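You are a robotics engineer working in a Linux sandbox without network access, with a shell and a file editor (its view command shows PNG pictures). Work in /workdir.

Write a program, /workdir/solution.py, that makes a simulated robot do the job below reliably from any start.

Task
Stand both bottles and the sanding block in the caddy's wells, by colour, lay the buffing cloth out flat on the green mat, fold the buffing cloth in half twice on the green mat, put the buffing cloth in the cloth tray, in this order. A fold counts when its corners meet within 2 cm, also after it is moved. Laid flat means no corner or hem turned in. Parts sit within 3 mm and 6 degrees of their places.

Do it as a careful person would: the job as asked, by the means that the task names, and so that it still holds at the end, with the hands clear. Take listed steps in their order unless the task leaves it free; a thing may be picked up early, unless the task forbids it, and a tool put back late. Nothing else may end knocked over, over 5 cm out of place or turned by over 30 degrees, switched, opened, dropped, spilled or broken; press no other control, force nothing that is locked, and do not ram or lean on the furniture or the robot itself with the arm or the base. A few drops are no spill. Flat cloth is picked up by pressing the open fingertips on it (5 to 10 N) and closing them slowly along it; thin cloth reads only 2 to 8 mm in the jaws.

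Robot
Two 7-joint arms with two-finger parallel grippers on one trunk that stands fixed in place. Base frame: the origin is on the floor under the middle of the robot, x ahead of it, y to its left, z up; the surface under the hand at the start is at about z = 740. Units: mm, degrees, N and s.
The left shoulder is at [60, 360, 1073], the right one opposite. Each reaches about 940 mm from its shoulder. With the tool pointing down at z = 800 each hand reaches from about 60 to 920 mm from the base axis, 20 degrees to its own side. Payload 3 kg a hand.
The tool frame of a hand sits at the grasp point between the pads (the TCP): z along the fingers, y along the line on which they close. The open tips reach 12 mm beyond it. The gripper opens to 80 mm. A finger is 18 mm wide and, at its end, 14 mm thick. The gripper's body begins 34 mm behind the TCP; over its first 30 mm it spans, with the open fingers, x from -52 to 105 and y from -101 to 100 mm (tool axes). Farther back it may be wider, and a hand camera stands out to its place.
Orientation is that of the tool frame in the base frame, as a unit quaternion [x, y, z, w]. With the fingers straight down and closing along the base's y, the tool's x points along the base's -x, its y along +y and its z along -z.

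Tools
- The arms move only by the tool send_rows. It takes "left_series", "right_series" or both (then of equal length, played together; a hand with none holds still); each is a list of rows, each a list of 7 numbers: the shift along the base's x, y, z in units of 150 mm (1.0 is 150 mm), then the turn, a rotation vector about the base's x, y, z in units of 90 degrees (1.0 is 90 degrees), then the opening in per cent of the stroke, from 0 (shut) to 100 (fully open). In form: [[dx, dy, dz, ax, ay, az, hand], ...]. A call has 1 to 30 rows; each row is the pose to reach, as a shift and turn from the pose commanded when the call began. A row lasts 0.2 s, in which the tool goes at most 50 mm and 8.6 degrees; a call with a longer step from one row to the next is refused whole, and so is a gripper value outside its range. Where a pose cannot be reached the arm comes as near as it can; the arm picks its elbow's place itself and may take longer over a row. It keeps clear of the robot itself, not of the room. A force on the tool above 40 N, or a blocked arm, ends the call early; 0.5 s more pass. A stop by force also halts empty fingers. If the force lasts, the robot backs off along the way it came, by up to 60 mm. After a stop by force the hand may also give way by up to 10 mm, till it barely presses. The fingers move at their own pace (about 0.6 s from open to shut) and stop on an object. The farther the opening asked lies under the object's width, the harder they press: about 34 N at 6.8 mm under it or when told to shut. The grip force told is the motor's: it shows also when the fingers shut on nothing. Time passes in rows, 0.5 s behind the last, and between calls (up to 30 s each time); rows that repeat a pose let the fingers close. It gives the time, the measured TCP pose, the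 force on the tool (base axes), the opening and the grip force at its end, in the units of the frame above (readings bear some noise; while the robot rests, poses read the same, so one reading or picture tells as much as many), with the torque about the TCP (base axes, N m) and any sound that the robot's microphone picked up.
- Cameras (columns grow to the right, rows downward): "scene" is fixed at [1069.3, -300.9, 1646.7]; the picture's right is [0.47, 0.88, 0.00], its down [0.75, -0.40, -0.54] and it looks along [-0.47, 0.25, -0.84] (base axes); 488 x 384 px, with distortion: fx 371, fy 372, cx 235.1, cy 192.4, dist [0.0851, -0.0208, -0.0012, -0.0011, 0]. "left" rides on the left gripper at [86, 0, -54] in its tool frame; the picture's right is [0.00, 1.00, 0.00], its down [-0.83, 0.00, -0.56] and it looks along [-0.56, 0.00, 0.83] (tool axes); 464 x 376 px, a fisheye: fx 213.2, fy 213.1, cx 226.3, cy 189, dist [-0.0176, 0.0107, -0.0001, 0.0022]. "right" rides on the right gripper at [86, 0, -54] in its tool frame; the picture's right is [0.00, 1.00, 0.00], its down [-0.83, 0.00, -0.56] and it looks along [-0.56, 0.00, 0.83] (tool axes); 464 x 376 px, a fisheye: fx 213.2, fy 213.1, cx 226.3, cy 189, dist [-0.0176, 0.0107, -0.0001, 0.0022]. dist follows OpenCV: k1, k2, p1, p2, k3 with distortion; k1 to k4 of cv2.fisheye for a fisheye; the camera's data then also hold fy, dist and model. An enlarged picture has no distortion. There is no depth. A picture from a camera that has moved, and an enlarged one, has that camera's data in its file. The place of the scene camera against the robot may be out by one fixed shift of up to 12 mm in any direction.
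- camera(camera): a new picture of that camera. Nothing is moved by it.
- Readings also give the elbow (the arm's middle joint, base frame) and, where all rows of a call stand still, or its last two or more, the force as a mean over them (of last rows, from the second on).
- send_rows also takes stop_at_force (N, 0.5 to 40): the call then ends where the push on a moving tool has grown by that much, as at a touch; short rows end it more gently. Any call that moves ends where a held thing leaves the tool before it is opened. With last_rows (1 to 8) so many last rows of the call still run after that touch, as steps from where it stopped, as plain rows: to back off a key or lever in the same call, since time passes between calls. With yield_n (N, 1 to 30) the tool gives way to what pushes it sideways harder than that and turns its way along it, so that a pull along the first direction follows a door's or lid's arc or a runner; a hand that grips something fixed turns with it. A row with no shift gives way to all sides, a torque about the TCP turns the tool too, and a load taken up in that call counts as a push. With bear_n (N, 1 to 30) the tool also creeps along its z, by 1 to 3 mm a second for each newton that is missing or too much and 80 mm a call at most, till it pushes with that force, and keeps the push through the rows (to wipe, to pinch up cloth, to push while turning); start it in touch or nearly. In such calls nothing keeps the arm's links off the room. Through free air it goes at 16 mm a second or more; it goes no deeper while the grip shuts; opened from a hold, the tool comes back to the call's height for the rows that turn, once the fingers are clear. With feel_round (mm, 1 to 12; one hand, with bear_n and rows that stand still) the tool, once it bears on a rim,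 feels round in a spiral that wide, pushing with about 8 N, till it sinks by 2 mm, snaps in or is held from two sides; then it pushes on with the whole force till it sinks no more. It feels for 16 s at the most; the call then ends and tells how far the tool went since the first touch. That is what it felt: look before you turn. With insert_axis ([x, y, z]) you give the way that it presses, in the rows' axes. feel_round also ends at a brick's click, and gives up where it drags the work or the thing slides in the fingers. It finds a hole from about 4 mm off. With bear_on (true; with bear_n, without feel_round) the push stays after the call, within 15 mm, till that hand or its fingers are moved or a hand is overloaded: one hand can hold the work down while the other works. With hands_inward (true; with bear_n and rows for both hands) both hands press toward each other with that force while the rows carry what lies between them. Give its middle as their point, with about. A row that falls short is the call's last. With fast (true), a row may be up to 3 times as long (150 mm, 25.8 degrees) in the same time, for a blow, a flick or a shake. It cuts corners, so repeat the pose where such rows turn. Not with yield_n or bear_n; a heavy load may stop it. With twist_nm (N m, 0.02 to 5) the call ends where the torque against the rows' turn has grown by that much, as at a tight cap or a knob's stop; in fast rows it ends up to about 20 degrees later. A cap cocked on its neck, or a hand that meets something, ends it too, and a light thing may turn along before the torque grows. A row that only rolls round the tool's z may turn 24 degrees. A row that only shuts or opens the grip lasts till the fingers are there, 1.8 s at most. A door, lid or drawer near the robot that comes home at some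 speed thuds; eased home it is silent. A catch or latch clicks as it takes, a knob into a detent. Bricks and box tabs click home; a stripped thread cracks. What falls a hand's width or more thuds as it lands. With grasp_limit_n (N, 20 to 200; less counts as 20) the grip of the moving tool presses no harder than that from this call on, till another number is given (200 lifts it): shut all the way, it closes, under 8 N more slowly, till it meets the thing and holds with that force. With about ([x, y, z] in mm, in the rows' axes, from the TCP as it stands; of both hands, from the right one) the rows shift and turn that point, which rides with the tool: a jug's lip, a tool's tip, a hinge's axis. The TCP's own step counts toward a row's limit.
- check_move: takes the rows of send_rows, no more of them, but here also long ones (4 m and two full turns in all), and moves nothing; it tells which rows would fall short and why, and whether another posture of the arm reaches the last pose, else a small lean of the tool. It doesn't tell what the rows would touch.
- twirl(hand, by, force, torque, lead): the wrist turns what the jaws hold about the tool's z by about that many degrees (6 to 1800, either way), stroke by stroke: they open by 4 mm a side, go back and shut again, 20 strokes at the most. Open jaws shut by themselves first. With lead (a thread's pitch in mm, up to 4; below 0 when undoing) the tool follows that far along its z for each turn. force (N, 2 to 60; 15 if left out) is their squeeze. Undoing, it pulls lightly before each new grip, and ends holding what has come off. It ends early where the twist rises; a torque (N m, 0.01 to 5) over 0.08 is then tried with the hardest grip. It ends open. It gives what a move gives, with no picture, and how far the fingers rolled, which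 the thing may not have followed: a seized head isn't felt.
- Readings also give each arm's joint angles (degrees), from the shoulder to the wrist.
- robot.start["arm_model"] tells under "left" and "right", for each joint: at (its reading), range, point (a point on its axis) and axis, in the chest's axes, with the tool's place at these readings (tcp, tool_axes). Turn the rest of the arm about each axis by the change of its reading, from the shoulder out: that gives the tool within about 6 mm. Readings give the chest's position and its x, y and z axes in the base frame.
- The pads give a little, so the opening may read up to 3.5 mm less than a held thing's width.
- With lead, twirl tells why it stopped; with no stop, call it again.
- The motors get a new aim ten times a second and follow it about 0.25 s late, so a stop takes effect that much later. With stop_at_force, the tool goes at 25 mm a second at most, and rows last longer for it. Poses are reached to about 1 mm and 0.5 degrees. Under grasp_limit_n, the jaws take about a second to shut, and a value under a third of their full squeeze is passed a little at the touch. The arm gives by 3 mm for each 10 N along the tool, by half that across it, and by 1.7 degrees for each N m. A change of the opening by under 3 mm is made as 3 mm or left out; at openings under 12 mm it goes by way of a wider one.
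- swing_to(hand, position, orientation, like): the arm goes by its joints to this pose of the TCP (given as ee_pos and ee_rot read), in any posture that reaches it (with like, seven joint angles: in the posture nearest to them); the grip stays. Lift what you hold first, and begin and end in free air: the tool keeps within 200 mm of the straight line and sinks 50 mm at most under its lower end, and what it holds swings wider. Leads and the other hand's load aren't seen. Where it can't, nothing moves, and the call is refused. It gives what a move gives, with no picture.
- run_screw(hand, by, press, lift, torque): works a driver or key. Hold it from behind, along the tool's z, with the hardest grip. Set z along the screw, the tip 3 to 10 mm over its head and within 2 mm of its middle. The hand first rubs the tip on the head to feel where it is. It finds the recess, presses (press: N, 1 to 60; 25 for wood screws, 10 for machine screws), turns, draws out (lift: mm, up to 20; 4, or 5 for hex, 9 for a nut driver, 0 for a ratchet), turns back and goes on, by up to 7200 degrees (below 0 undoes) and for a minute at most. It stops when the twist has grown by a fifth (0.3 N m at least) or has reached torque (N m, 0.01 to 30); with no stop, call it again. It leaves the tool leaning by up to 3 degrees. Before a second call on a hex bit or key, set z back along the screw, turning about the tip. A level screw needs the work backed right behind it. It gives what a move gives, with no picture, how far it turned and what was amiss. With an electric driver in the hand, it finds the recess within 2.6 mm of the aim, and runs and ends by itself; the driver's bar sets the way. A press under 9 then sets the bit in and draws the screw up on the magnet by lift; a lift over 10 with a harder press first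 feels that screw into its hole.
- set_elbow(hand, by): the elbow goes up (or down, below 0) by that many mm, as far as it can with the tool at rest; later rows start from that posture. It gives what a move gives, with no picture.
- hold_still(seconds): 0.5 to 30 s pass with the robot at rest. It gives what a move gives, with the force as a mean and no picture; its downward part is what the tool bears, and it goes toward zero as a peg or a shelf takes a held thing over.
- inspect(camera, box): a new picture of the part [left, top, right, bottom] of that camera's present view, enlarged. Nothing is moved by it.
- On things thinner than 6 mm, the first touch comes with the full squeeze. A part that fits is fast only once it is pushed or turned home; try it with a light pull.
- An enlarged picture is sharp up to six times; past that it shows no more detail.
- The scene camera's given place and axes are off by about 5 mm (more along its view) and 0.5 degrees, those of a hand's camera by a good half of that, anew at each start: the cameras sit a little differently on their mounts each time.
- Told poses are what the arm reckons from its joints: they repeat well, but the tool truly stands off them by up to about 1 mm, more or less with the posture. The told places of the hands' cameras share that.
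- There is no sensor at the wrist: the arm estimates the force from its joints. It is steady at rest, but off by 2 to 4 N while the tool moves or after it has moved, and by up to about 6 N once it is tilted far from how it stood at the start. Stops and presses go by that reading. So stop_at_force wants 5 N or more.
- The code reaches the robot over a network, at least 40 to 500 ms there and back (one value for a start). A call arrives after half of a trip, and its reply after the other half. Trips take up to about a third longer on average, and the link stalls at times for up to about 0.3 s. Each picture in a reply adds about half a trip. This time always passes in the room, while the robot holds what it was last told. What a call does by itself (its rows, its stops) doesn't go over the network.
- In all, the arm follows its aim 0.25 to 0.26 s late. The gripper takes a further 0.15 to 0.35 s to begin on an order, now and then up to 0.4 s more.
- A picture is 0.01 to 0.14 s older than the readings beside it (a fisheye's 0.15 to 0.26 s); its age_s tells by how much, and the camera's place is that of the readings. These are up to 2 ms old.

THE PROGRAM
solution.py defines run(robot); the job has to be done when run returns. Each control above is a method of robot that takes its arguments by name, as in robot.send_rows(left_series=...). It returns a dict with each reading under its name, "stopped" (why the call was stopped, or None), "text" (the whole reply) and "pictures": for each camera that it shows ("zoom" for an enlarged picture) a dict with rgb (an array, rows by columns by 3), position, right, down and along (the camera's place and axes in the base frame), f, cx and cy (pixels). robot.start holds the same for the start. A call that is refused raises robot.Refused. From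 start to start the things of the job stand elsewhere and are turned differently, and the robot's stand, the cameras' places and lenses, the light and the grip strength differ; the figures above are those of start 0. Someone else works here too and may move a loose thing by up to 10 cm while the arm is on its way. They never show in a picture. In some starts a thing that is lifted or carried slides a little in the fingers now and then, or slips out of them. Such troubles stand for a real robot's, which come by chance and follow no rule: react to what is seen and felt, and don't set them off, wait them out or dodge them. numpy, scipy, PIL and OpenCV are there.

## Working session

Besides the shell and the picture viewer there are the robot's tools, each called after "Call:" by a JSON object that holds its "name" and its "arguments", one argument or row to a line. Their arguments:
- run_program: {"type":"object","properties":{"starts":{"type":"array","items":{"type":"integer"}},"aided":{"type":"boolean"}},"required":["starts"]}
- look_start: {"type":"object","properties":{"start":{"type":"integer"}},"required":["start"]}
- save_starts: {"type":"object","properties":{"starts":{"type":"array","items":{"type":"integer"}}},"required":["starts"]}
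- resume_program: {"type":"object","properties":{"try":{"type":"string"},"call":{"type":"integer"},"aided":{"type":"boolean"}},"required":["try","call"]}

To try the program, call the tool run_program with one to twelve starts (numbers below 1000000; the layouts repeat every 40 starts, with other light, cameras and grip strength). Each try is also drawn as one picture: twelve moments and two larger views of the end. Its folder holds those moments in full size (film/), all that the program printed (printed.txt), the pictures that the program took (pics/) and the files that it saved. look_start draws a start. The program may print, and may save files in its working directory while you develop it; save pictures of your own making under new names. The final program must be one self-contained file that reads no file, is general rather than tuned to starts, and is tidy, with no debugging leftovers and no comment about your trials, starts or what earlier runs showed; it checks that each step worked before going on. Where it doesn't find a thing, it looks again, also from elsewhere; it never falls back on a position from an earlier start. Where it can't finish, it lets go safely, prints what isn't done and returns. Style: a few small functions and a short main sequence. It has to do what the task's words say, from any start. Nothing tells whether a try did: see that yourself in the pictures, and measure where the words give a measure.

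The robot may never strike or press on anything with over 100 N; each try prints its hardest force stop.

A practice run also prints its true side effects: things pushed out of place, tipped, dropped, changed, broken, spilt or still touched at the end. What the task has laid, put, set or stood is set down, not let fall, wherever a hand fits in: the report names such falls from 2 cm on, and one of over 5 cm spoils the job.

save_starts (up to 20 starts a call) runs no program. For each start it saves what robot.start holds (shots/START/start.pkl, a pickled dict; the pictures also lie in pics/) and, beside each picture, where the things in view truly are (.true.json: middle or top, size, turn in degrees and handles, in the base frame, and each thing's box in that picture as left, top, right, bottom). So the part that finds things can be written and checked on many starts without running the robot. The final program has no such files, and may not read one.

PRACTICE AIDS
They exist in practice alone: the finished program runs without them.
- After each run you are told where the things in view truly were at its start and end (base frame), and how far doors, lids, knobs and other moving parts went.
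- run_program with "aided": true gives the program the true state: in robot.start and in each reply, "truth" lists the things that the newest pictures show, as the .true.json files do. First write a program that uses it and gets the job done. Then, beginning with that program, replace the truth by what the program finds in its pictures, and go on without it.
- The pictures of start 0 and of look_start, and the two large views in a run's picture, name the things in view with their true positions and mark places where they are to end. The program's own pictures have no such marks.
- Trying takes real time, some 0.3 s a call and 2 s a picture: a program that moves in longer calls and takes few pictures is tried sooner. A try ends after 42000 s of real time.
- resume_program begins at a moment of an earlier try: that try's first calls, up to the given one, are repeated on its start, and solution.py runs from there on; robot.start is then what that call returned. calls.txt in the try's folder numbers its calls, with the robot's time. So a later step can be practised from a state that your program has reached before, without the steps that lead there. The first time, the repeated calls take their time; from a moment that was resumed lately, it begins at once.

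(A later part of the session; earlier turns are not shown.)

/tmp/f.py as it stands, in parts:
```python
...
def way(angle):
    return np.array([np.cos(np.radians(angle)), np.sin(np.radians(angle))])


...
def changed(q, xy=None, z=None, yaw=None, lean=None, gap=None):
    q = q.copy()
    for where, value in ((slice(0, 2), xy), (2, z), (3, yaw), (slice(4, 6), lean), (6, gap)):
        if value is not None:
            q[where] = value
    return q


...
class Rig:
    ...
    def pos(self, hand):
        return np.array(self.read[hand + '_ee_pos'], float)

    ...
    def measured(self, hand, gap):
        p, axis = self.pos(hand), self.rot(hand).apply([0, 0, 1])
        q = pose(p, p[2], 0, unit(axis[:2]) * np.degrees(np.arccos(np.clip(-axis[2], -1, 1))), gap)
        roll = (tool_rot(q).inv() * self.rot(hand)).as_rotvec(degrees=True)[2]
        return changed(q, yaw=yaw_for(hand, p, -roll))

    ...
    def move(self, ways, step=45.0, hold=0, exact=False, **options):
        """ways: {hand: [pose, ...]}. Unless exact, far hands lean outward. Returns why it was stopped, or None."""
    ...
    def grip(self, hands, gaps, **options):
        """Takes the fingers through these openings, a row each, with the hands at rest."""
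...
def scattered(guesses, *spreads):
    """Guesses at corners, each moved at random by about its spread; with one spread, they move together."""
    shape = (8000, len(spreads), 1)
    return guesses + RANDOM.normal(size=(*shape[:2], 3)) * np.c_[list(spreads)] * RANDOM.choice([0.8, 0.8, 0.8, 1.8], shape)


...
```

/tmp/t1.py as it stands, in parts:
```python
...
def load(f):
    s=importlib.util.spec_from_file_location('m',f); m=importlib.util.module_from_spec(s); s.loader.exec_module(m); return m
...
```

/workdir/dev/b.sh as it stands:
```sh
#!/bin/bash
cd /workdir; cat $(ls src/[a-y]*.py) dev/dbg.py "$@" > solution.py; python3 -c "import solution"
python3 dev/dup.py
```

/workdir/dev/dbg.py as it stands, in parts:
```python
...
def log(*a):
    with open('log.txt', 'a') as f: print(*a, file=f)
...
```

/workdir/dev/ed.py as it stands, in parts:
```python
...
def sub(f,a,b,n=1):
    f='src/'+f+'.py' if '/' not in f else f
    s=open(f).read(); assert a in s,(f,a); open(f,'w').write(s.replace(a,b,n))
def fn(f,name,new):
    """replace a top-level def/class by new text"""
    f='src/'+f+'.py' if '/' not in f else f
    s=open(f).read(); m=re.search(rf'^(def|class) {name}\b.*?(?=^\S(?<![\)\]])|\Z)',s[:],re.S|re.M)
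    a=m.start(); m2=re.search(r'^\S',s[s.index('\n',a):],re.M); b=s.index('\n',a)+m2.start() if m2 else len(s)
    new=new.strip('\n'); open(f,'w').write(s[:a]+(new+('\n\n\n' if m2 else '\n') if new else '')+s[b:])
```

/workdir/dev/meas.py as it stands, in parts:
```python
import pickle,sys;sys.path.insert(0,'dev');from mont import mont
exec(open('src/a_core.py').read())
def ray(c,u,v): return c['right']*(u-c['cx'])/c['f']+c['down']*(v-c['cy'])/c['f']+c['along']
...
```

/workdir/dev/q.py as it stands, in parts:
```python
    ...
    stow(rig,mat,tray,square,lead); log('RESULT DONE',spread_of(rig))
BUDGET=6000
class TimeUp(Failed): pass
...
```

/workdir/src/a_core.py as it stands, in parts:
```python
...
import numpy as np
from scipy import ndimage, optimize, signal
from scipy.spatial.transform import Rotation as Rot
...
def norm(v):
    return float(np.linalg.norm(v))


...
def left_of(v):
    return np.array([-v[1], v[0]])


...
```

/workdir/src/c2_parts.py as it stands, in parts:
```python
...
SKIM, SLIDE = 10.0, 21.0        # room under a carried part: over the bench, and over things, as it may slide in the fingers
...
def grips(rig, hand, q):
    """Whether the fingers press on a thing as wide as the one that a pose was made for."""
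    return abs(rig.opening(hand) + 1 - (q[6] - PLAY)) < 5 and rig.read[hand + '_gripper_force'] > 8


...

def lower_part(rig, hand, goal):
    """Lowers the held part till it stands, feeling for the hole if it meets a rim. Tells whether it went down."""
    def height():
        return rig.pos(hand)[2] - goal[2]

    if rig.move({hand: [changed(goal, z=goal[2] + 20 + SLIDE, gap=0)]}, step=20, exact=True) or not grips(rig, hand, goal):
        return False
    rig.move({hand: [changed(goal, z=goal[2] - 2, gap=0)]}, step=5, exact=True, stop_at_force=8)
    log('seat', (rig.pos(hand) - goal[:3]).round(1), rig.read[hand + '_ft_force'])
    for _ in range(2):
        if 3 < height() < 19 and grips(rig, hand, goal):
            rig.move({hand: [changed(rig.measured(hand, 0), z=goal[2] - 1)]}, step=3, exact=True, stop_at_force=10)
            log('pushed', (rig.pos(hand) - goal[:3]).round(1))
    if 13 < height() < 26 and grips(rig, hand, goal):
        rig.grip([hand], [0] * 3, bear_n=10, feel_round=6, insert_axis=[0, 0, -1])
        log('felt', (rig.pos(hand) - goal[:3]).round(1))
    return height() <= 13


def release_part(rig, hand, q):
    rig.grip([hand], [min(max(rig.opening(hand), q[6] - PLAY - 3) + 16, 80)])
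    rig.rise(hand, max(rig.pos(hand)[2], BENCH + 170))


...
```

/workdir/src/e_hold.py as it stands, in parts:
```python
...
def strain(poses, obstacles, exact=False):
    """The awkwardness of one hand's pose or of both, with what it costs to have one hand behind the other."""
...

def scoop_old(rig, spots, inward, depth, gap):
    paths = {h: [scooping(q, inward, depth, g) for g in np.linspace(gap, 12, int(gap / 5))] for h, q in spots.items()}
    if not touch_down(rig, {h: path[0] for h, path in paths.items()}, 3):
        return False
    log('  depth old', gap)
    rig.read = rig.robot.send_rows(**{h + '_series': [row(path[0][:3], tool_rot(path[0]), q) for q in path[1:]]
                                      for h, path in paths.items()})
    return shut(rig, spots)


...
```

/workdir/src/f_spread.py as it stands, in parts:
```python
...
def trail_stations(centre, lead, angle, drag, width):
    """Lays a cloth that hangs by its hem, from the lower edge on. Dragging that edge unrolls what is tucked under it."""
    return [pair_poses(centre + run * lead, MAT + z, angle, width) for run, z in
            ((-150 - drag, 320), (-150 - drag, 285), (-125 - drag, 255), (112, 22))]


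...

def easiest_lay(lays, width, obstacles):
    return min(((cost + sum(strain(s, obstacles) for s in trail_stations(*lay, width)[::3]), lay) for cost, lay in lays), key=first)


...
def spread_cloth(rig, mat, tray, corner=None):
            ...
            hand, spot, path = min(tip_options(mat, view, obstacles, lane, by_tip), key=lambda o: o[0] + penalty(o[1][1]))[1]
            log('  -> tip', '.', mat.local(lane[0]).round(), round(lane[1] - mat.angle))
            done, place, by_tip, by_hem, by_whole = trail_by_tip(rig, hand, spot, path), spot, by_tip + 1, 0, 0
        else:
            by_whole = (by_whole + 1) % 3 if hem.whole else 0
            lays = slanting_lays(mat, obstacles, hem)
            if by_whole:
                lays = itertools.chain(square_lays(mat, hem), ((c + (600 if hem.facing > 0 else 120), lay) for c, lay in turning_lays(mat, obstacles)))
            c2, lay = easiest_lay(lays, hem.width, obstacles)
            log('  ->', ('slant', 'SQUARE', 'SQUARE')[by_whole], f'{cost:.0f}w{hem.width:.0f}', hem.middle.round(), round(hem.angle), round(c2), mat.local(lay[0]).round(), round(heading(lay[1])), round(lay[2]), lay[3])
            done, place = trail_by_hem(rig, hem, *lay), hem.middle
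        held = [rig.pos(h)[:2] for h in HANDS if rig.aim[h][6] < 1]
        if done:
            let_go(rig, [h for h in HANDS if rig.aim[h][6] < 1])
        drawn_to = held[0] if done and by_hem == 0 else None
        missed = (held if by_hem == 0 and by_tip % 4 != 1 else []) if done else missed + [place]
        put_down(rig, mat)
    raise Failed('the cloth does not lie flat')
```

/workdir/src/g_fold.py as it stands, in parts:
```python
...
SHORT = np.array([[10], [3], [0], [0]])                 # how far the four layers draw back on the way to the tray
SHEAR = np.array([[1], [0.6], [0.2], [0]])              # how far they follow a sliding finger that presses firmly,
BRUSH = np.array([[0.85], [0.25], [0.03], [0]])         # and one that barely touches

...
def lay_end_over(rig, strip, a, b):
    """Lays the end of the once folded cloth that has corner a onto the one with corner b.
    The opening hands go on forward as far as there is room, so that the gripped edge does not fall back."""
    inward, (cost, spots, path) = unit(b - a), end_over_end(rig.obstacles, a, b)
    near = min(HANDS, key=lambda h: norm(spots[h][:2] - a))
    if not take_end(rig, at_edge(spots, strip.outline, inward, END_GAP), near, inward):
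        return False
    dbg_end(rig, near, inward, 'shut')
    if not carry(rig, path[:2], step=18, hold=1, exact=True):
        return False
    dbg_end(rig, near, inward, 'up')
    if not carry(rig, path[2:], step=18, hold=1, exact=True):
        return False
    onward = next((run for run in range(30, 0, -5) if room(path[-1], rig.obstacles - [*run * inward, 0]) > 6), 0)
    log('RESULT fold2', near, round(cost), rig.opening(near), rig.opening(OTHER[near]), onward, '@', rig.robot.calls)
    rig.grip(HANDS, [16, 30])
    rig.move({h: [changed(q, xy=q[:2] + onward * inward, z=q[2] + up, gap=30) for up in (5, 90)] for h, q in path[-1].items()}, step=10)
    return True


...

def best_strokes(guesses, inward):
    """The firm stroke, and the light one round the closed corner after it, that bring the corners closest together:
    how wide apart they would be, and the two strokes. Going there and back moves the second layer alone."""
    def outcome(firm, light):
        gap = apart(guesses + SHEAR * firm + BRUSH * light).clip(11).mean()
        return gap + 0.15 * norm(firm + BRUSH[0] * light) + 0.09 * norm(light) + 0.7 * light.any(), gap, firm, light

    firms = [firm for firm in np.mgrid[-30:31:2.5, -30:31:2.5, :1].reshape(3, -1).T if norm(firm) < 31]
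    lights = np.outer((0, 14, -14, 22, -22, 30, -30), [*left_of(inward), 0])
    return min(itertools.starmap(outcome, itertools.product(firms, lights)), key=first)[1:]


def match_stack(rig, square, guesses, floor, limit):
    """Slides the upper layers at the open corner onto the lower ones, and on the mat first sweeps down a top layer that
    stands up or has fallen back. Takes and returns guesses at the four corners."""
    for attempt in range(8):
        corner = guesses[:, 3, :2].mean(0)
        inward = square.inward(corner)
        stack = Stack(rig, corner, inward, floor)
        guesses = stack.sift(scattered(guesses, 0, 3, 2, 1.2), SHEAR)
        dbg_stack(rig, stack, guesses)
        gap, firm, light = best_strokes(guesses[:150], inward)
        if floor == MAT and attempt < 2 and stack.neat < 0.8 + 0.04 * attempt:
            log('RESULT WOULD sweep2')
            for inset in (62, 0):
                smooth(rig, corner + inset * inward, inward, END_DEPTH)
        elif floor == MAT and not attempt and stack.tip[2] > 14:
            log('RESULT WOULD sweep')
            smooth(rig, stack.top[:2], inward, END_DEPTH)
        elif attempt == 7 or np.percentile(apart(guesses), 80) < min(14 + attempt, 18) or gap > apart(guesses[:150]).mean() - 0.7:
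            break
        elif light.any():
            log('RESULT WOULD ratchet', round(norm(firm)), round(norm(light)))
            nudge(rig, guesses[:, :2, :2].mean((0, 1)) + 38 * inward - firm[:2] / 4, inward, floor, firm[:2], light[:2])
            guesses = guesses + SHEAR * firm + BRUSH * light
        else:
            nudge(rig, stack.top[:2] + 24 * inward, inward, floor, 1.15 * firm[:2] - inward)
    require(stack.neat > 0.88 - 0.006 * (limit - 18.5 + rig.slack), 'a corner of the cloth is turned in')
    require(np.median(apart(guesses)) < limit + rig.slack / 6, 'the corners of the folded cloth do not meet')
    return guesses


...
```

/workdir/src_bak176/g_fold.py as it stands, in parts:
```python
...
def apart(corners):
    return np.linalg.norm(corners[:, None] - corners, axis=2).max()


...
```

```bash
cd /workdir && sed -n '12,99p' src/c2_parts.py; grep -n -A42 '^def check_caddy' src/c1_partsee.py; grep -n -A32 '^class Part' src/c1_partsee.py
```

```text
    return pose(place, place[2] + shape.top - depth, yaw_for(hand, place, yaw), tilt * way(yaw), width + PLAY)


def easiest(hand, poses, obstacles, failed):
    return min(((awkwardness(hand, q, obstacles) + 40 * sum(norm(q - f) < 15 for f in failed), q) for q in poses), key=first)


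def best_grasp(hand, part, seat, obstacles):
    """The cost and the two poses of the best way to take a part and to seat it."""
    shape, options = part.shape, []
    grips = [(range(0, 360, 15), d) for d in (28, 21)] if shape.round else [((0, 180), 9), ((90, 270), 9)]
    for tilt in (0, -12, 12, -24, 24, -36, 36, -45, -54):
        if options and min(o[0] for o in options) < abs(tilt) / 3:
            break
        for rank, (turns, depth) in enumerate(grips):
            (to_take, take), (to_give, give) = (
                easiest(hand, [holding(hand, shape, p, p[3] + turn, tilt, depth) for turn in turns], obstacles, part.failed)
                for p in (part.place, seat))
            options.append((to_take + to_give + abs(tilt) / 3 + 8 * rank, take, give))
    return min(options, key=lambda o: o[0])


def surroundings(part, parts, caddy, clutter, seated=()):
    """Points over all that stands round a part, with some of the others thought of as seated."""
    others = [p for p in parts if p is not part]
    return np.vstack([clutter] + [put(p.sleeve[1::2], caddy) for p in others]
                     + [put(p.shape.skin, p.seat(caddy) if p in seated else p.place) for p in others])


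def next_part(hand, parts, loose, caddy, clutter):
    """Picks the order that leaves the hand most room. Returns its first part with its cost and poses."""
    orders = [[(p, frozenset(order[:i])) for i, p in enumerate(order)] for order in itertools.permutations(loose)]
    plans = {(p, done): best_grasp(hand, p, p.seat(caddy), surroundings(p, parts, caddy, clutter, done))
             for p, done in set(itertools.chain(*orders))}
    order = min(orders, key=lambda steps: sum(plans[s][0] for s in steps))
    log('order', [(s[0].name, round(plans[s][0])) for s in order])
    return (order[0][0], *plans[order[0]])


def grips(rig, hand, q):
    """Whether the fingers press on a thing as wide as the one that a pose was made for."""
    return abs(rig.opening(hand) + 1 - (q[6] - PLAY)) < 5 and rig.read[hand + '_gripper_force'] > 8


def take_part(rig, hand, part, q):
    """Hovers over a part, makes sure that it is still there, and grips it."""
    rig.move({hand: [changed(q, z=BENCH + 290), changed(q, z=BENCH + 180)]})
    if not rig.move({hand: [changed(q, z=BENCH + part.shape.top + 28)]}, hold=2, exact=True, stop_at_force=12):
        cam = picture(rig, hand)
        score, place = fit_part(cam, colour_mask(cam['rgb'], part.colour), part.shape, part.place)
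        turn = 0 if part.shape.round else place[3] - part.place[3]
        log('hover', part.name, (place - part.place).round(1), round(score, 2), q.round())
        dbg_pic(rig, 'hover')
        q = changed(q, xy=put(q[:3] - part.place[:3], [*place[:3], turn])[:2], yaw=q[3] + turn,
                    lean=q[4:6] @ way(q[3]) * way(q[3] + turn))
        if (score > 0.5 and norm(place[:2] - part.place[:2]) < 14
                and not rig.move({hand: [q]}, step=20, exact=True, stop_at_force=10)):
            rig.grip([hand], [q[6] - PLAY + 4, 0, 0])
            log('grip', rig.opening(hand), rig.read[hand + '_gripper_force'], rig.pos(hand))
            if grips(rig, hand, q):
                return True
            rig.grip([hand], [q[6]])
    part.failed.append(q)
    rig.rise(hand, BENCH + 180)
    return False


def headroom(q, radius, obstacles):
    """How far a hand has to be lifted for itself, and a part that stands within this radius under it, to clear everything."""
    under = obstacles[np.linalg.norm(obstacles[:, :2] - q[:2], axis=1) < radius + 12, 2]
    lift = max([SKIM, *(under - BENCH + SLIDE)])
    while lift < 130 and clearance(changed(q, z=q[2] + lift, gap=q[6] - PLAY), obstacles) < 9:
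        lift += 12
    return min(lift, 150)


def carry_way(radius, start, goal, vias, obstacles):
    """Poses that carry a part by way of some points, no higher than what is in the way calls for."""
    corners = np.array([start[:2], *vias, goal[:2]])
    run = np.r_[0, np.cumsum(np.linalg.norm(np.diff(corners, axis=0), axis=1))]
    turns = np.array([(q[3], q[4:6] @ way(q[3])) for q in (start, goal)])
    count, foot = 3 + int(max(norm(turns[1] - turns[0]) / 7, run[-1] / 22)), min(start[2], goal[2])
    path = [pose([np.interp(t, run, c) for c in corners.T], foot, yaw, tilt * way(yaw), goal[6])
            for t, (yaw, tilt) in zip(np.linspace(0, run[-1], count), np.linspace(*turns, count))]
    lifts = [headroom(q, radius, obstacles) for q in path]
    return [changed(q, z=foot + lift, gap=0) for q, lift in zip(path, ndimage.maximum_filter1d(lifts, 3))]


168:def check_caddy(rig, hand, parts, caddy):
169-    """A close look at the caddy. Returns its exact place and the parts that are not in their wells."""
170-    def seated(part):
171-        mask, sleeve = colour_mask(cam['rgb'], part.colour), [(put(part.sleeve, caddy), 1)]
172-        home, perched = (likeness(cam, mask, sleeve + [(put(p + [0, 0, z], part.seat(caddy)), c)
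173-                                                       for p, c in part.shapes[0].pieces]) for z in (0, 20))
174-        log('   seated?', part.name, round(home, 2), round(perched, 2), round(likeness(cam, mask, sleeve), 2))
175-        return home > max(0.5, perched - 0.05, likeness(cam, mask, sleeve))
176-
177-    cam = look_closely(rig, hand, caddy, box_body(220, 100, 0, 100), 70, 10)
178-    dbg_pic(rig, 'close')
179-    caddy = fit(caddy_views([cam], parts), caddy)[0]
180-    loose = [p for p in parts if not seated(p)]
181-    caddy = fit(caddy_views([cam], loose), caddy, (4, 2))[0]
182-    log('close', caddy.round(1), rig.robot.T.get('polishing caddy', {}).get('centre'))
183-    for part in set(parts) - set(loose):
184-        part.shape, part.place = part.shapes[0], part.seat(caddy)
185-    return caddy, loose
186-
187-
188-def find_block_top(rig, hand, part, insist):
189-    """Looks round a block that has fallen for the face with the lettering, which is its top.
190-    Unless it is to insist on that, a block that stands on either end counts as upright."""
191-    askew = wrap(SIDE[hand] * (heading(outward(hand, part.place)) - part.place[3]) + 90, 90) - 45
192-    cams = [look_closely(rig, hand, part.place, box_body(80, 80, 0, 50), askew + turn, 0, 230, 34) for turn in (0, 180)]
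193-    dbg_pic(rig, 'blocktop')
194-    views = [(cam, colour_mask(cam['rgb'], part.colour)) for cam in cams]
195-    on_end = Shape(box_body(46, 29.5, 0, 49.5), fallen=True)
196-    (place, _, _), shape = max(((fit([(*v, s.body) for v in views], part.place + [0, 0, 0, turn]), s)
197-                                for s in part.shapes + [on_end] for turn in (0, 90)), key=lambda f: f[0][1])
198-    grid = np.stack(np.mgrid[-0.35:0.35:30j, -0.35:0.35:30j], -1).reshape(-1, 2)
199-    ink = {}
200-    for axis, sign, turn in ((2, 1, None), (0, 1, 0), (1, 1, 90), (0, -1, 180), (1, -1, 270)):
201-        face = put((np.insert(grid, axis, sign / 2, 1) + [0, 0, 0.5]) * shape.size, place)
202-        normal = face.mean(0) - put(shape.body, place).mean(0)
203-        cam = max(cams, key=lambda c: unit(c['position'] - face.mean(0)) @ normal)
204-        shade = ndimage.map_coordinates(cam['rgb'][..., 0].astype(float), project(cam, face).T[::-1], order=1)
205-        ink[turn] = np.mean(shade < 0.62 * np.median(shade))
206-    turn = max(ink, key=ink.get)
207-    log('ink', {k: round(float(v), 3) for k, v in ink.items()}, shape.size, place.round())
208-    if (turn is None and ink[turn] > 0.01) or (shape is part.shapes[0] and not insist):
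209-        part.shape, part.place = part.shapes[0], place
210-    elif ink[turn] <= 0.01:
24:class Part:
25-    """A thing for the caddy, with its well's place along the caddy and that well's sleeve."""
26-
27-    def __init__(self, name, colour, shapes, well, sleeve):
28-        self.name, self.colour, self.shapes, self.well = name, colour, shapes, well
29-        self.sleeve = sleeve + [well, 0, 0]
30-        self.shape, self.place, self.upset, self.failed = shapes[0], None, False, []
31-
32-    def seat(self, caddy):
33-        return np.array([*(caddy[:2] + self.well * way(caddy[3])), WELL_FLOOR, caddy[3]])
34-
35-
36-def bottle(name, colour, width, label, shoulder, well):
37-    def lying(points):
38-        return points[:, ::-1] + [-shoulder / 2, 0, width / 2]
39-
40-    body = round_body(width, 1, shoulder)
41-    pieces = [(round_body(width, 0, 31), 1), (round_body(width, 31, label), 0),
42-              (round_body(width, label, shoulder), 1), (round_body(22, shoulder + 8, shoulder + 24), 0)]
43-    shapes = [Shape(body, pieces), Shape(lying(body), [(lying(p), c) for p, c in pieces], True)]
44-    return Part(name, colour, shapes, well, round_body(width + 9.8, 8, 28))
45-
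46-
47-def make_parts():
48-    block = [Shape(box_body(49.5, 29.5, 0, 46)), Shape(box_body(46, 49.5, 0, 30), fallen=True)]
49-    return [Part('sanding block', 'yellow', block, -58, box_body(59, 39, 8, 28)),
50-            bottle('sealant bottle', 'red', 34, 59, 68, 4), bottle('polish bottle', 'green', 44, 64, 76, 62)]
51-
52-
53-def likeness(cam, mask, pieces):
54-    """How well a colour's mask agrees with pieces that are put in their places, from 0 to 1."""
55-    drawn, near = np.zeros((2, *mask.shape), np.uint8)
56-    for distance, points, shade in sorted(((norm(p.mean(0) - cam['position']), p, c) for p, c in pieces),
```

```bash
cd /workdir && rm -f dev/m1.png; ls runs/195_start128 | grep close; ls runs/195_start126 | grep close; python3 - <<'E'
import cv2,glob,numpy as np
ims=[]
for s in (128,126,129):
    f=sorted(glob.glob(f'runs/195_start{s}/p*_close.*'))[-3]
    if f.endswith('pkl'):
        import pickle; d=pickle.load(open(f,'rb')); print(type(d), d.keys() if isinstance(d,dict) else len(d))
        def find(x):
            if isinstance(x,dict):
                if 'rgb' in x: return x['rgb']
                x=list(x.values())
            if isinstance(x,(list,tuple)):
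                for v in x:
                    r=find(v)
                    if r is not None: return r
        im=find(d)[:,:,::-1]
    else: im=cv2.imread(f)
    ims.append(cv2.resize(im,(480,400)))
cv2.imwrite('dev/m1.png',np.hstack(ims))
E
grep -h -B1 -A7 '^seat' runs/*_start*/log.txt | grep -E '^(seat |pushed|felt)' | sed 's/\] .*/]/' | tr -s ' ' | awk '/^seat/{if(l~/push|felt/)print l; l=""} {n=split($0,a," "); l=l" "$1 a[n]} END{}' | tr -d ']' | sort | uniq -c | sort -rn | head -30
```

```text
p02_close.pkl
p05_close.pkl
p08_close.pkl
p11_close.pkl
p02_close.pkl
p04_close.pkl
p06_close.pkl
p09_close.pkl
p12_close.pkl
p15_close.pkl
<class 'tuple'> 4
<class 'tuple'> 4
<class 'tuple'> 4
      1  seat9.6 pushed9.6 pushed9.6
      1  seat7.5 pushed7.5 pushed7.5
      1  seat41.5 felt
      1  seat40.9 felt41.3
      1  seat3.5 pushed3.5 pushed3.5
      1  seat20.8 felt20.9
      1  seat20.7 felt20.9
      1  seat18.5 felt0.2
      1  seat17.4 pushed17.2 pushed16.5 felt-0.5
      1  seat17.2 pushed-0.1
      1  seat16.8 pushed16.7 pushed16.4 felt-0.3
      1  seat16.6 pushed15.6 pushed14.5 felt6.2
      1  seat16.6 pushed
      1  seat16.4 pushed15.4 pushed14.3 felt8.1
      1  seat16.1 felt-0.1
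      1  seat15.9 pushed-0.4
      1  seat15.7 felt-0.1
      1  seat15.4 pushed
      1  seat15.2 pushed-0.9
      1  seat10.2 pushed10.2 pushed10.2
      1  seat pushed-0.5
      1  seat pushed-0.4
      1  seat pushed pushed
```

View /workdir/dev/m1.png

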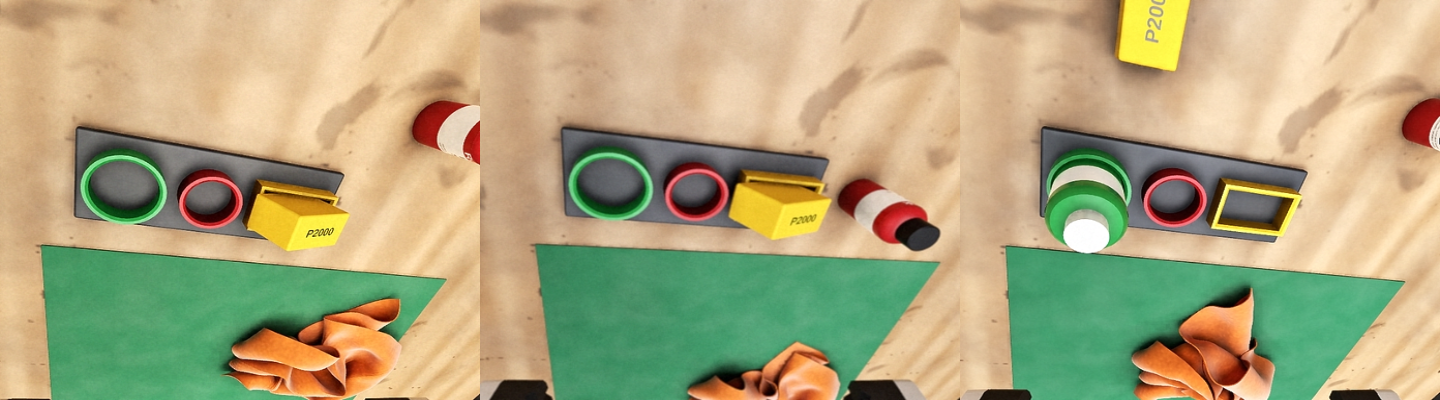

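```bash
cd /workdir && cat > /tmp/e.py <<'E'
import sys; sys.path.insert(0,'dev')
from ed import *
fn('src/c2_parts.py','lower_part','''def lower_part(rig, hand, goal):
    """Lowers the held part till it stands. If it meets a rim, tries to either side and then feels round for the hole.
    Tells whether it went down; only one that met no rim may end high, as it may have slid in the fingers."""
    def height():
        return rig.pos(hand)[2] - goal[2]

    if rig.move({hand: [changed(goal, z=goal[2] + 20 + SLIDE, gap=0)]}, step=20, exact=True) or not grips(rig, hand, goal):
        return False
    rig.move({hand: [changed(goal, z=goal[2] - 2, gap=0)]}, step=3, exact=True, stop_at_force=7)
    log('seat', (rig.pos(hand) - goal[:3]).round(1), rig.read[hand + '_ft_force'])
    met_rim = height() > 13
    for shift in (3.5, -3.5, 0):
        if 2 < height() < (22 if shift else 13) and grips(rig, hand, goal):
            q = changed(rig.measured(hand, 0), z=rig.pos(hand)[2] + 3)
            aside = changed(q, xy=goal[:2] + shift * way(goal[3])) if height() > 13 else q
            rig.move({hand: [q, aside]}, step=3, exact=True)
            rig.move({hand: [changed(aside, z=goal[2] - 2)]}, step=2, exact=True, stop_at_force=7 if height() > 16 else 14)
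            log('pushed', (rig.pos(hand) - goal[:3]).round(1))
    if 13 < height() < 26 and grips(rig, hand, goal):
        rig.grip([hand], [0] * 3, bear_n=10, feel_round=6, insert_axis=[0, 0, -1])
        log('felt', (rig.pos(hand) - goal[:3]).round(1))
    return height() <= (2.5 if met_rim else 13)
''')
E
python3 /tmp/e.py; cat dev/pp.py; cat > dev/pe.py <<'E'
_lp=lower_part; _k=[0]
def lower_part(rig,hand,goal):
    _k[0]+=1; s=1 if int(rig.robot.start['left_ee_pos'][0]+_k[0])%2 else -1
    err=s*3*way(goal[3]) if _k[0]<=3 else 0; log('seat err',s,goal[6]); return _lp(rig,hand,changed(goal,xy=goal[:2]+err))
E
dev/b.sh dev/q.py dev/pp.py dev/pe.py; grep -n -A28 '^def spot_part' src/c1_partsee.py; grep -A6 '^def dbg_pic' dev/dbg.py
```

```text
def run(robot):
    robot=Spy(robot); rig=Rig(robot); robot.rig=rig
    try:
        mat,tray=survey(rig); fill_caddy(rig,mat,tray); log('RESULT parts done')
    except Failed as e: print(e)
    park(rig)
78:def spot_part(cam, part, caddy):
79-    """Notes where and how a part rests on the bench. Tells whether it was found."""
80-    mask = colour_mask(cam['rgb'], part.colour)
81-    plan = Plan(cam, caddy, 450, BENCH + 0.6 * part.shapes[0].size[2], 2.0)
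82-    patches = ndimage.binary_fill_holes(colour_mask(plan.rgb, part.colour) & plan.seen).astype(np.uint8)
83-    patches &= 1 - cv2.dilate(cv2.erode(patches, np.ones((35, 35))), np.ones((55, 55)))
84-    patches = ndimage.binary_opening(patches).astype(np.float32)
85-    blobs = cv2.GaussianBlur(patches, (0, 0), 9) - cv2.GaussianBlur(patches, (0, 0), 20)
86-    spots = plan.place([cell[::-1] for cell in peaks(blobs, 15, 0.05)])
87-    best = 0.5
88-    for shape in part.shapes:
89-        if best > 0.6 and not part.upset:
90-            break
91-        turns = (0,) if shape.round else range(0, 360 if len(shape.pieces) > 1 else 180, 45)
92-        foot = shape.pieces[0][0][:, 0].mean()
93-        for xy, turn in itertools.product(sorted(spots, key=lambda s: norm(s - caddy[:2]))[:6], turns):
94-            score, place = fit_part(cam, mask, shape, [*(xy - foot * way(turn)), BENCH, turn])
95-            score -= max(0, norm(place[:2] - caddy[:2]) - 280) / 700
96-            if score > best and norm(place[:2] - part.seat(caddy)[:2]) > 35:
97-                best, part.shape, part.place = score, shape, place
98-    log('  ', part.name, part.place is not None and part.place.round(1), round(best, 2), part.shape.fallen)
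99-    return best > 0.5
100-
101-
102-def spot_clutter(cam, caddy, mat):
103-    """Points over the large dark things beyond the caddy, and a fence before the rest of the bench."""
104-    plan = Plan(cam, caddy, 480, BENCH, 4.0)
105-    value = plan.rgb.max(2)
106-    dark = ndimage.binary_closing((colour_mask(plan.rgb, 'dark') | (value < 0.4 * np.median(value[plan.seen]))) & plan.seen, iterations=2)
def dbg_pic(rig, name):
    _n[0] += 1; n = f'p{_n[0]:02d}_{name}'
    (k, cam), = rig.robot.last['pictures'].items()
    pickle.dump((cam, dict(rig.robot.T), {k: v for k, v in rig.read.items() if k not in ('pictures', 'truth')}, dict(rig.mount)), open(n + '.pkl', 'wb'))
    log(n, 't', rig.read['t'], 'call', rig.robot.calls, [rig.read[h + '_joint angles'] for h in HANDS if rig.pos(h)[2] < 1100])
def snap(rig, hand, name, half=60):
    _n[0] += 1; n = f'd{_n[0]:02d}_{name}'
```

Call:
{"name": "run_program", "arguments": {
  "starts": [126,128,121,123],
  "aided": true
}}

```text
start 126: the program ran to its end; ended at 314 s after 129 calls; force stops 0; side effects: none; picture: runs/196_start126/film.png
truly, at the start (base frame, mm): polish bottle middle [523.0, 111.0, 790.0], turned 143.0 degrees; sealant bottle middle [874.0, 12.0, 786.0], turned 113.0 degrees; sanding block middle [604.0, 213.0, 763.0], turned -174.0 degrees; buffing cloth middle [796.0, -281.0, 759.0], its own corners [[747.0, -244.0, 743.0], [695.0, -300.0, 768.0], [840.0, -295.0, 743.0], [838.0, -186.0, 743.0]], 27% lying open; green mat top [748.0, -235.0, 742.0], turned -104.0 degrees; cloth tray top [692.0, -598.0, 744.0], turned -119.0 degrees; polishing caddy middle [744.0, 44.0, 754.0], turned -14.0 degrees; cloth tray middle [692.0, -598.0, 752.0], turned -119.0 degrees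; red test lead middle [787.0, 311.0, 742.0]; red plug middle [897.0, 259.0, 746.0], turned -104.0 degrees; blue test lead middle [811.0, 408.0, 742.0]; red plug middle [908.0, 307.0, 746.0], turned -104.0 degrees
truly, at the end (base frame, mm): polish bottle middle [682.0, 57.0, 798.0], turned 167.0 degrees; sealant bottle middle [739.0, 43.0, 794.0], turned 159.0 degrees; sanding block middle [799.0, 26.0, 771.0], turned -15.0 degrees; buffing cloth middle [796.0, -281.0, 759.0], its own corners [[747.0, -244.0, 743.0], [695.0, -300.0, 768.0], [840.0, -295.0, 743.0], [838.0, -186.0, 743.0]], 27% lying open; green mat top [748.0, -235.0, 742.0], turned -104.0 degrees; cloth tray top [692.0, -598.0, 744.0], turned -119.0 degrees

start 128: the program ran to its end; ended at 231 s after 106 calls; force stops 0; side effects: none; picture: runs/196_start128/film.png
truly, at the start (base frame, mm): polish bottle middle [382.0, 305.0, 790.0], turned 10.0 degrees; sealant bottle middle [747.0, 486.0, 786.0], turned 31.0 degrees; sanding block middle [571.0, 453.0, 763.0], turned -23.0 degrees; buffing cloth middle [795.0, 211.0, 761.0], its own corners [[737.0, 230.0, 743.0], [708.0, 159.0, 754.0], [852.0, 227.0, 746.0], [837.0, 322.0, 754.0]], 24% lying open; green mat top [728.0, 127.0, 742.0], turned -80.0 degrees; cloth tray top [667.0, -244.0, 744.0], turned -74.0 degrees; polishing caddy middle [614.0, 381.0, 754.0], turned 10.0 degrees; red test lead middle [548.0, 644.0, 742.0]; red plug middle [670.0, 639.0, 746.0], turned -80.0 degrees; red plug middle [661.0, 688.0, 746.0], turned -80.0 degrees
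truly, at the end (base frame, mm): polish bottle middle [552.0, 370.0, 798.0], turned 65.0 degrees; sealant bottle middle [610.0, 380.0, 794.0], turned 60.0 degrees; sanding block middle [671.0, 391.0, 771.0], turned 10.0 degrees; buffing cloth middle [795.0, 211.0, 761.0], its own corners [[737.0, 230.0, 743.0], [708.0, 159.0, 754.0], [852.0, 227.0, 746.0], [837.0, 322.0, 754.0]], 24% lying open; green mat top [728.0, 127.0, 742.0], turned -80.0 degrees; cloth tray top [667.0, -244.0, 744.0], turned -74.0 degrees

start 121: the program ran to its end; ended at 122 s after 64 calls; force stops 0; side effects: none; picture: runs/196_start121/film.png
truly, at the start (base frame, mm): polish bottle middle [469.0, 362.0, 790.0], turned 165.0 degrees; sealant bottle middle [713.0, 391.0, 786.0], turned 54.0 degrees; sanding block middle [623.0, 385.0, 763.0], turned 14.0 degrees; buffing cloth middle [671.0, 64.0, 763.0], its own corners [[608.0, 93.0, 746.0], [598.0, 2.0, 760.0], [724.0, 95.0, 743.0], [688.0, 166.0, 743.0]], 23% lying open; green mat top [676.0, 40.0, 742.0], turned -90.0 degrees; cloth tray top [654.0, -304.0, 744.0], turned -99.0 degrees; cloth tray middle [654.0, -304.0, 752.0], turned -99.0 degrees; blue test lead middle [590.0, 681.0, 742.0]; red test lead middle [590.0, 581.0, 742.0]
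truly, at the end (base frame, mm): polish bottle middle [546.0, 311.0, 798.0], turned 173.0 degrees; sealant bottle middle [604.0, 310.0, 794.0], turned 83.0 degrees; sanding block middle [665.0, 310.0, 771.0], turned 0.0 degrees; buffing cloth middle [671.0, 64.0, 763.0], its own corners [[608.0, 93.0, 746.0], [598.0, 2.0, 760.0], [724.0, 95.0, 743.0], [688.0, 166.0, 743.0]], 23% lying open; green mat top [676.0, 40.0, 742.0], turned -90.0 degrees; cloth tray top [654.0, -304.0, 744.0], turned -99.0 degrees

start 123: the program ran to its end; ended at 174 s after 78 calls; force stops 0; side effects: none; picture: runs/196_start123/film.png
truly, at the start (base frame, mm): polish bottle middle [803.0, -377.0, 790.0], turned 156.0 degrees; sealant bottle middle [525.0, -371.0, 786.0], turned -92.0 degrees; sanding block middle [627.0, -382.0, 763.0], turned -106.0 degrees; buffing cloth middle [662.0, -13.0, 762.0], its own corners [[716.0, -37.0, 743.0], [752.0, 25.0, 758.0], [599.0, -42.0, 743.0], [603.0, -103.0, 747.0]], 23% lying open; green mat top [650.0, -18.0, 742.0], turned 93.0 degrees; cloth tray top [747.0, 351.0, 744.0], turned 92.0 degrees; wiring chart middle [407.0, -824.0, 930.0], turned 93.0 degrees; right lamp cluster middle [559.0, -609.0, 804.0], turned 93.0 degrees; breakout box middle [562.0, -815.0, 786.0], turned 93.0 degrees; cloth tray middle [747.0, 351.0, 752.0], turned 92.0 degrees
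truly, at the end (base frame, mm): polish bottle middle [798.0, -279.0, 798.0], turned 116.0 degrees; sealant bottle middle [741.0, -284.0, 794.0], turned -67.0 degrees; sanding block middle [678.0, -286.0, 771.0], turned -176.0 degrees; buffing cloth middle [662.0, -13.0, 762.0], its own corners [[716.0, -37.0, 743.0], [752.0, 25.0, 758.0], [599.0, -42.0, 743.0], [603.0, -103.0, 747.0]], 23% lying open; green mat top [650.0, -18.0, 742.0], turned 93.0 degrees; cloth tray top [747.0, 351.0, 744.0], turned 92.0 degrees; right lamp cluster middle [559.0, -609.0, 804.0], turned 93.0 degrees
```

```bash
cd /workdir; for d in runs/196_start*; do echo -n "${d#*start}:"; grep -E '^(seat |pushed|felt)' $d/log.txt | sed 's/\] .*/]/; s/seat err/\n  err/' | tr -s ' ' | tr '\n' ' ' | sed 's/ err/\n  err/g'; echo; done
```

```text
121: 
  err -1 51.5 seat [ 0.8 0.5 -0.4]  
  err 1 56.0 seat [-0.1 0.8 18.1] pushed [ 3.7 -1.7 20.6] pushed [-2.8 0.4 0.5]  
  err -1 66.0 seat [ 1.1 -0.5 1. ] 
123: 
  err -1 56.0 seat [ 0.2 -0.4 0.6]  
  err 1 66.0 seat [-0.3 0. -0.3]  
  err -1 51.5 seat [ 0.4 0.1 17.7] pushed [ 4.2 0.6 -0.1] 
126: 
  err -1 51.5 seat [-0. -0.4 17.6] pushed [ 3.4 -0.8 17.1] pushed [-3.4 0.7 17.2] felt [ -3.2 -10.6 16.9]  
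  err 1 51.5 seat [ 0.1 0.1 16.3] pushed [ 3.8 -1.4 17.4] pushed [-3.5 1.3 17.6] felt [ 1.9 -0.8 10.3]  
  err -1 51.5 seat [ 0.1 0.5 17.6] pushed [ 3.8 -1.4 -0.2]  
  err 1 56.0 seat [ 0.3 0.4 -0.5]  
  err -1 66.0 seat [ 0.4 -1.1 -0.3] 
128: 
  err -1 51.5 seat [ 0.8 -0. 17.7] pushed [ 3.3 0.6 17.3] pushed [-3.4 -0.4 17.6] felt [-8.8 -2.9 17.1]  
  err 1 51.5 seat [-0.5 -0.5 16.9] pushed [ 4.7 1.5 18.2] pushed [-3. -1.1 17.4] felt [-2.1 -0.1 -0.2]  
  err -1 56.0 seat [1. 0.5 1.2]  
  err 1 66.0 seat [ 0.8 0.3 -0.6] 
```

```bash
cd /workdir && cat > /tmp/e.py <<'E'
import sys; sys.path.insert(0,'dev')
from ed import *
G='src/g_fold.py'; H='src/e_hold.py'; F='src/f_spread.py'
sub(G,"np.array([[1], [0.6], [0.2], [0]])  ","np.array([[1], [0.7], [0.38], [0]]) ")
sub(G,"np.array([[0.85], [0.25], [0.03], [0]])","np.array([[0.85], [0.33], [0.12], [0]])")
fn(G,'best_strokes','''def best_strokes(guesses, inward):
    """The firm stroke, and the light one after it, that bring the corners closest together: how wide apart they would be,
    and the two strokes. Going there and back round the closed corner moves the middle layers alone."""
    def outcome(firm, light):
        gap = apart(guesses + SHEAR * firm + BRUSH * light).clip(11).mean()
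        return gap + 0.13 * norm(firm + BRUSH[0] * light) + 0.06 * norm(light) + 0.4 * light.any(), gap, firm, light

    strokes = [s for s in np.mgrid[-30:31:2.5, -30:31:2.5, :1].reshape(3, -1).T if norm(s) < 31]
    returns = np.outer((0, 14, -14, 22, -22, 30, -30), [*left_of(inward), 0])
    pairs = [*itertools.product(strokes, returns), *itertools.product(returns[:1], strokes)]
    return min(itertools.starmap(outcome, pairs), key=first)[1:]
''')
sub(G,"guesses[:, :2, :2].mean((0, 1)) + 38 * inward - firm[:2] / 4, inward","stack.top[:2] + (26 + norm(firm) / 3) * inward - firm[:2] / 2, inward")
sub(H,"def scoop_old(rig, spots, inward, depth, gap):\n",'def quick_scoop(rig, spots, inward, depth, gap):\n    """A scoop without levelling, for a hem whose corners need not stay neat."""\n')
sub(F,"scoop_old(","quick_scoop(")
sub(F,"c2, lay = easiest_lay(lays, hem.width, obstacles)","lay = easiest_lay(lays, hem.width, obstacles)")
sub(F,"round(hem.angle), round(c2), ","round(hem.angle), ")
fn(F,'easiest_lay','''def easiest_lay(lays, width, obstacles):
    return min(lays, key=lambda lay: lay[0] + sum(strain(s, obstacles) for s in trail_stations(*lay[1], width)[::3]))[1]
''')
sub(G,"inward, (cost, spots, path) = unit","inward, (_, spots, path) = unit")
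sub(G,"log('RESULT fold2', near, round(cost),","log('RESULT fold2', near, 0,")
sub('src/a_core.py',"ndimage, optimize, signal","ndimage, optimize")
E
python3 /tmp/e.py; grep -n 'place' <(grep -A26 '^def calibrate' src/c1_partsee.py); grep -n 'signal\.' src/*.py dev/dbg.py dev/q.py | head -3; dev/b.sh dev/q.py dev/k8.py; python3 - <<'E'
import time,solution as S,numpy as np
for c in ([[-18,0,12],[3,-4,10],[4,-3,2],[0,0,0.]],[[0,0,12],[14,-17,3],[-3,-2,4],[0,0,0.]],[[-18,0,12],[-13,3,10],[-11,1,2],[0,0,0.]]):
    g=S.scattered(np.array(c),0,3,2,1); t=time.time(); print(S.apart(g).mean().round(1),[np.round(x) for x in S.best_strokes(g[:150],-S.way(45))])
E
```

```text
5:    place, share, mount = fit(caddy_views(cams, parts), caddy, (12, 6, 3, 2), with_mount=True)
6:    log('calibrated', place.round(1), round(share, 2), mount.round(2))
13:    """A close look at the caddy. Returns its exact place and the parts that are not in their wells."""
25.3 [np.float64(16.0), array([ 0., -0.,  0.]), array([18.,  0.,  0.])]
25.0 [np.float64(20.0), array([-22.,  20.,   0.]), array([ 21., -21.,   0.])]
21.9 [np.float64(14.0), array([15.,  0.,  0.]), array([ 0., -0.,  0.])]
```

```bash
cd /workdir && sed -i 's/    place, share, mount = fit(caddy_views(cams, parts), caddy, (12, 6, 3, 2), with_mount=True)/    _, share, mount = fit(caddy_views(cams, parts), caddy, (12, 6, 3, 2), with_mount=True)/; s/log(.calibrated., place.round(1), /log("calibrated", /' src/c1_partsee.py; sed -i 's/^BUDGET=6000/BUDGET=4500/' dev/q.py; python3 dev/final.py /tmp/f.py; dev/b.sh dev/q.py; grep -c 'def best_strokes' solution.py
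```

```text
undefined set()
unused ['_', '__init__']
1982 lines; over 130: 18
1
```

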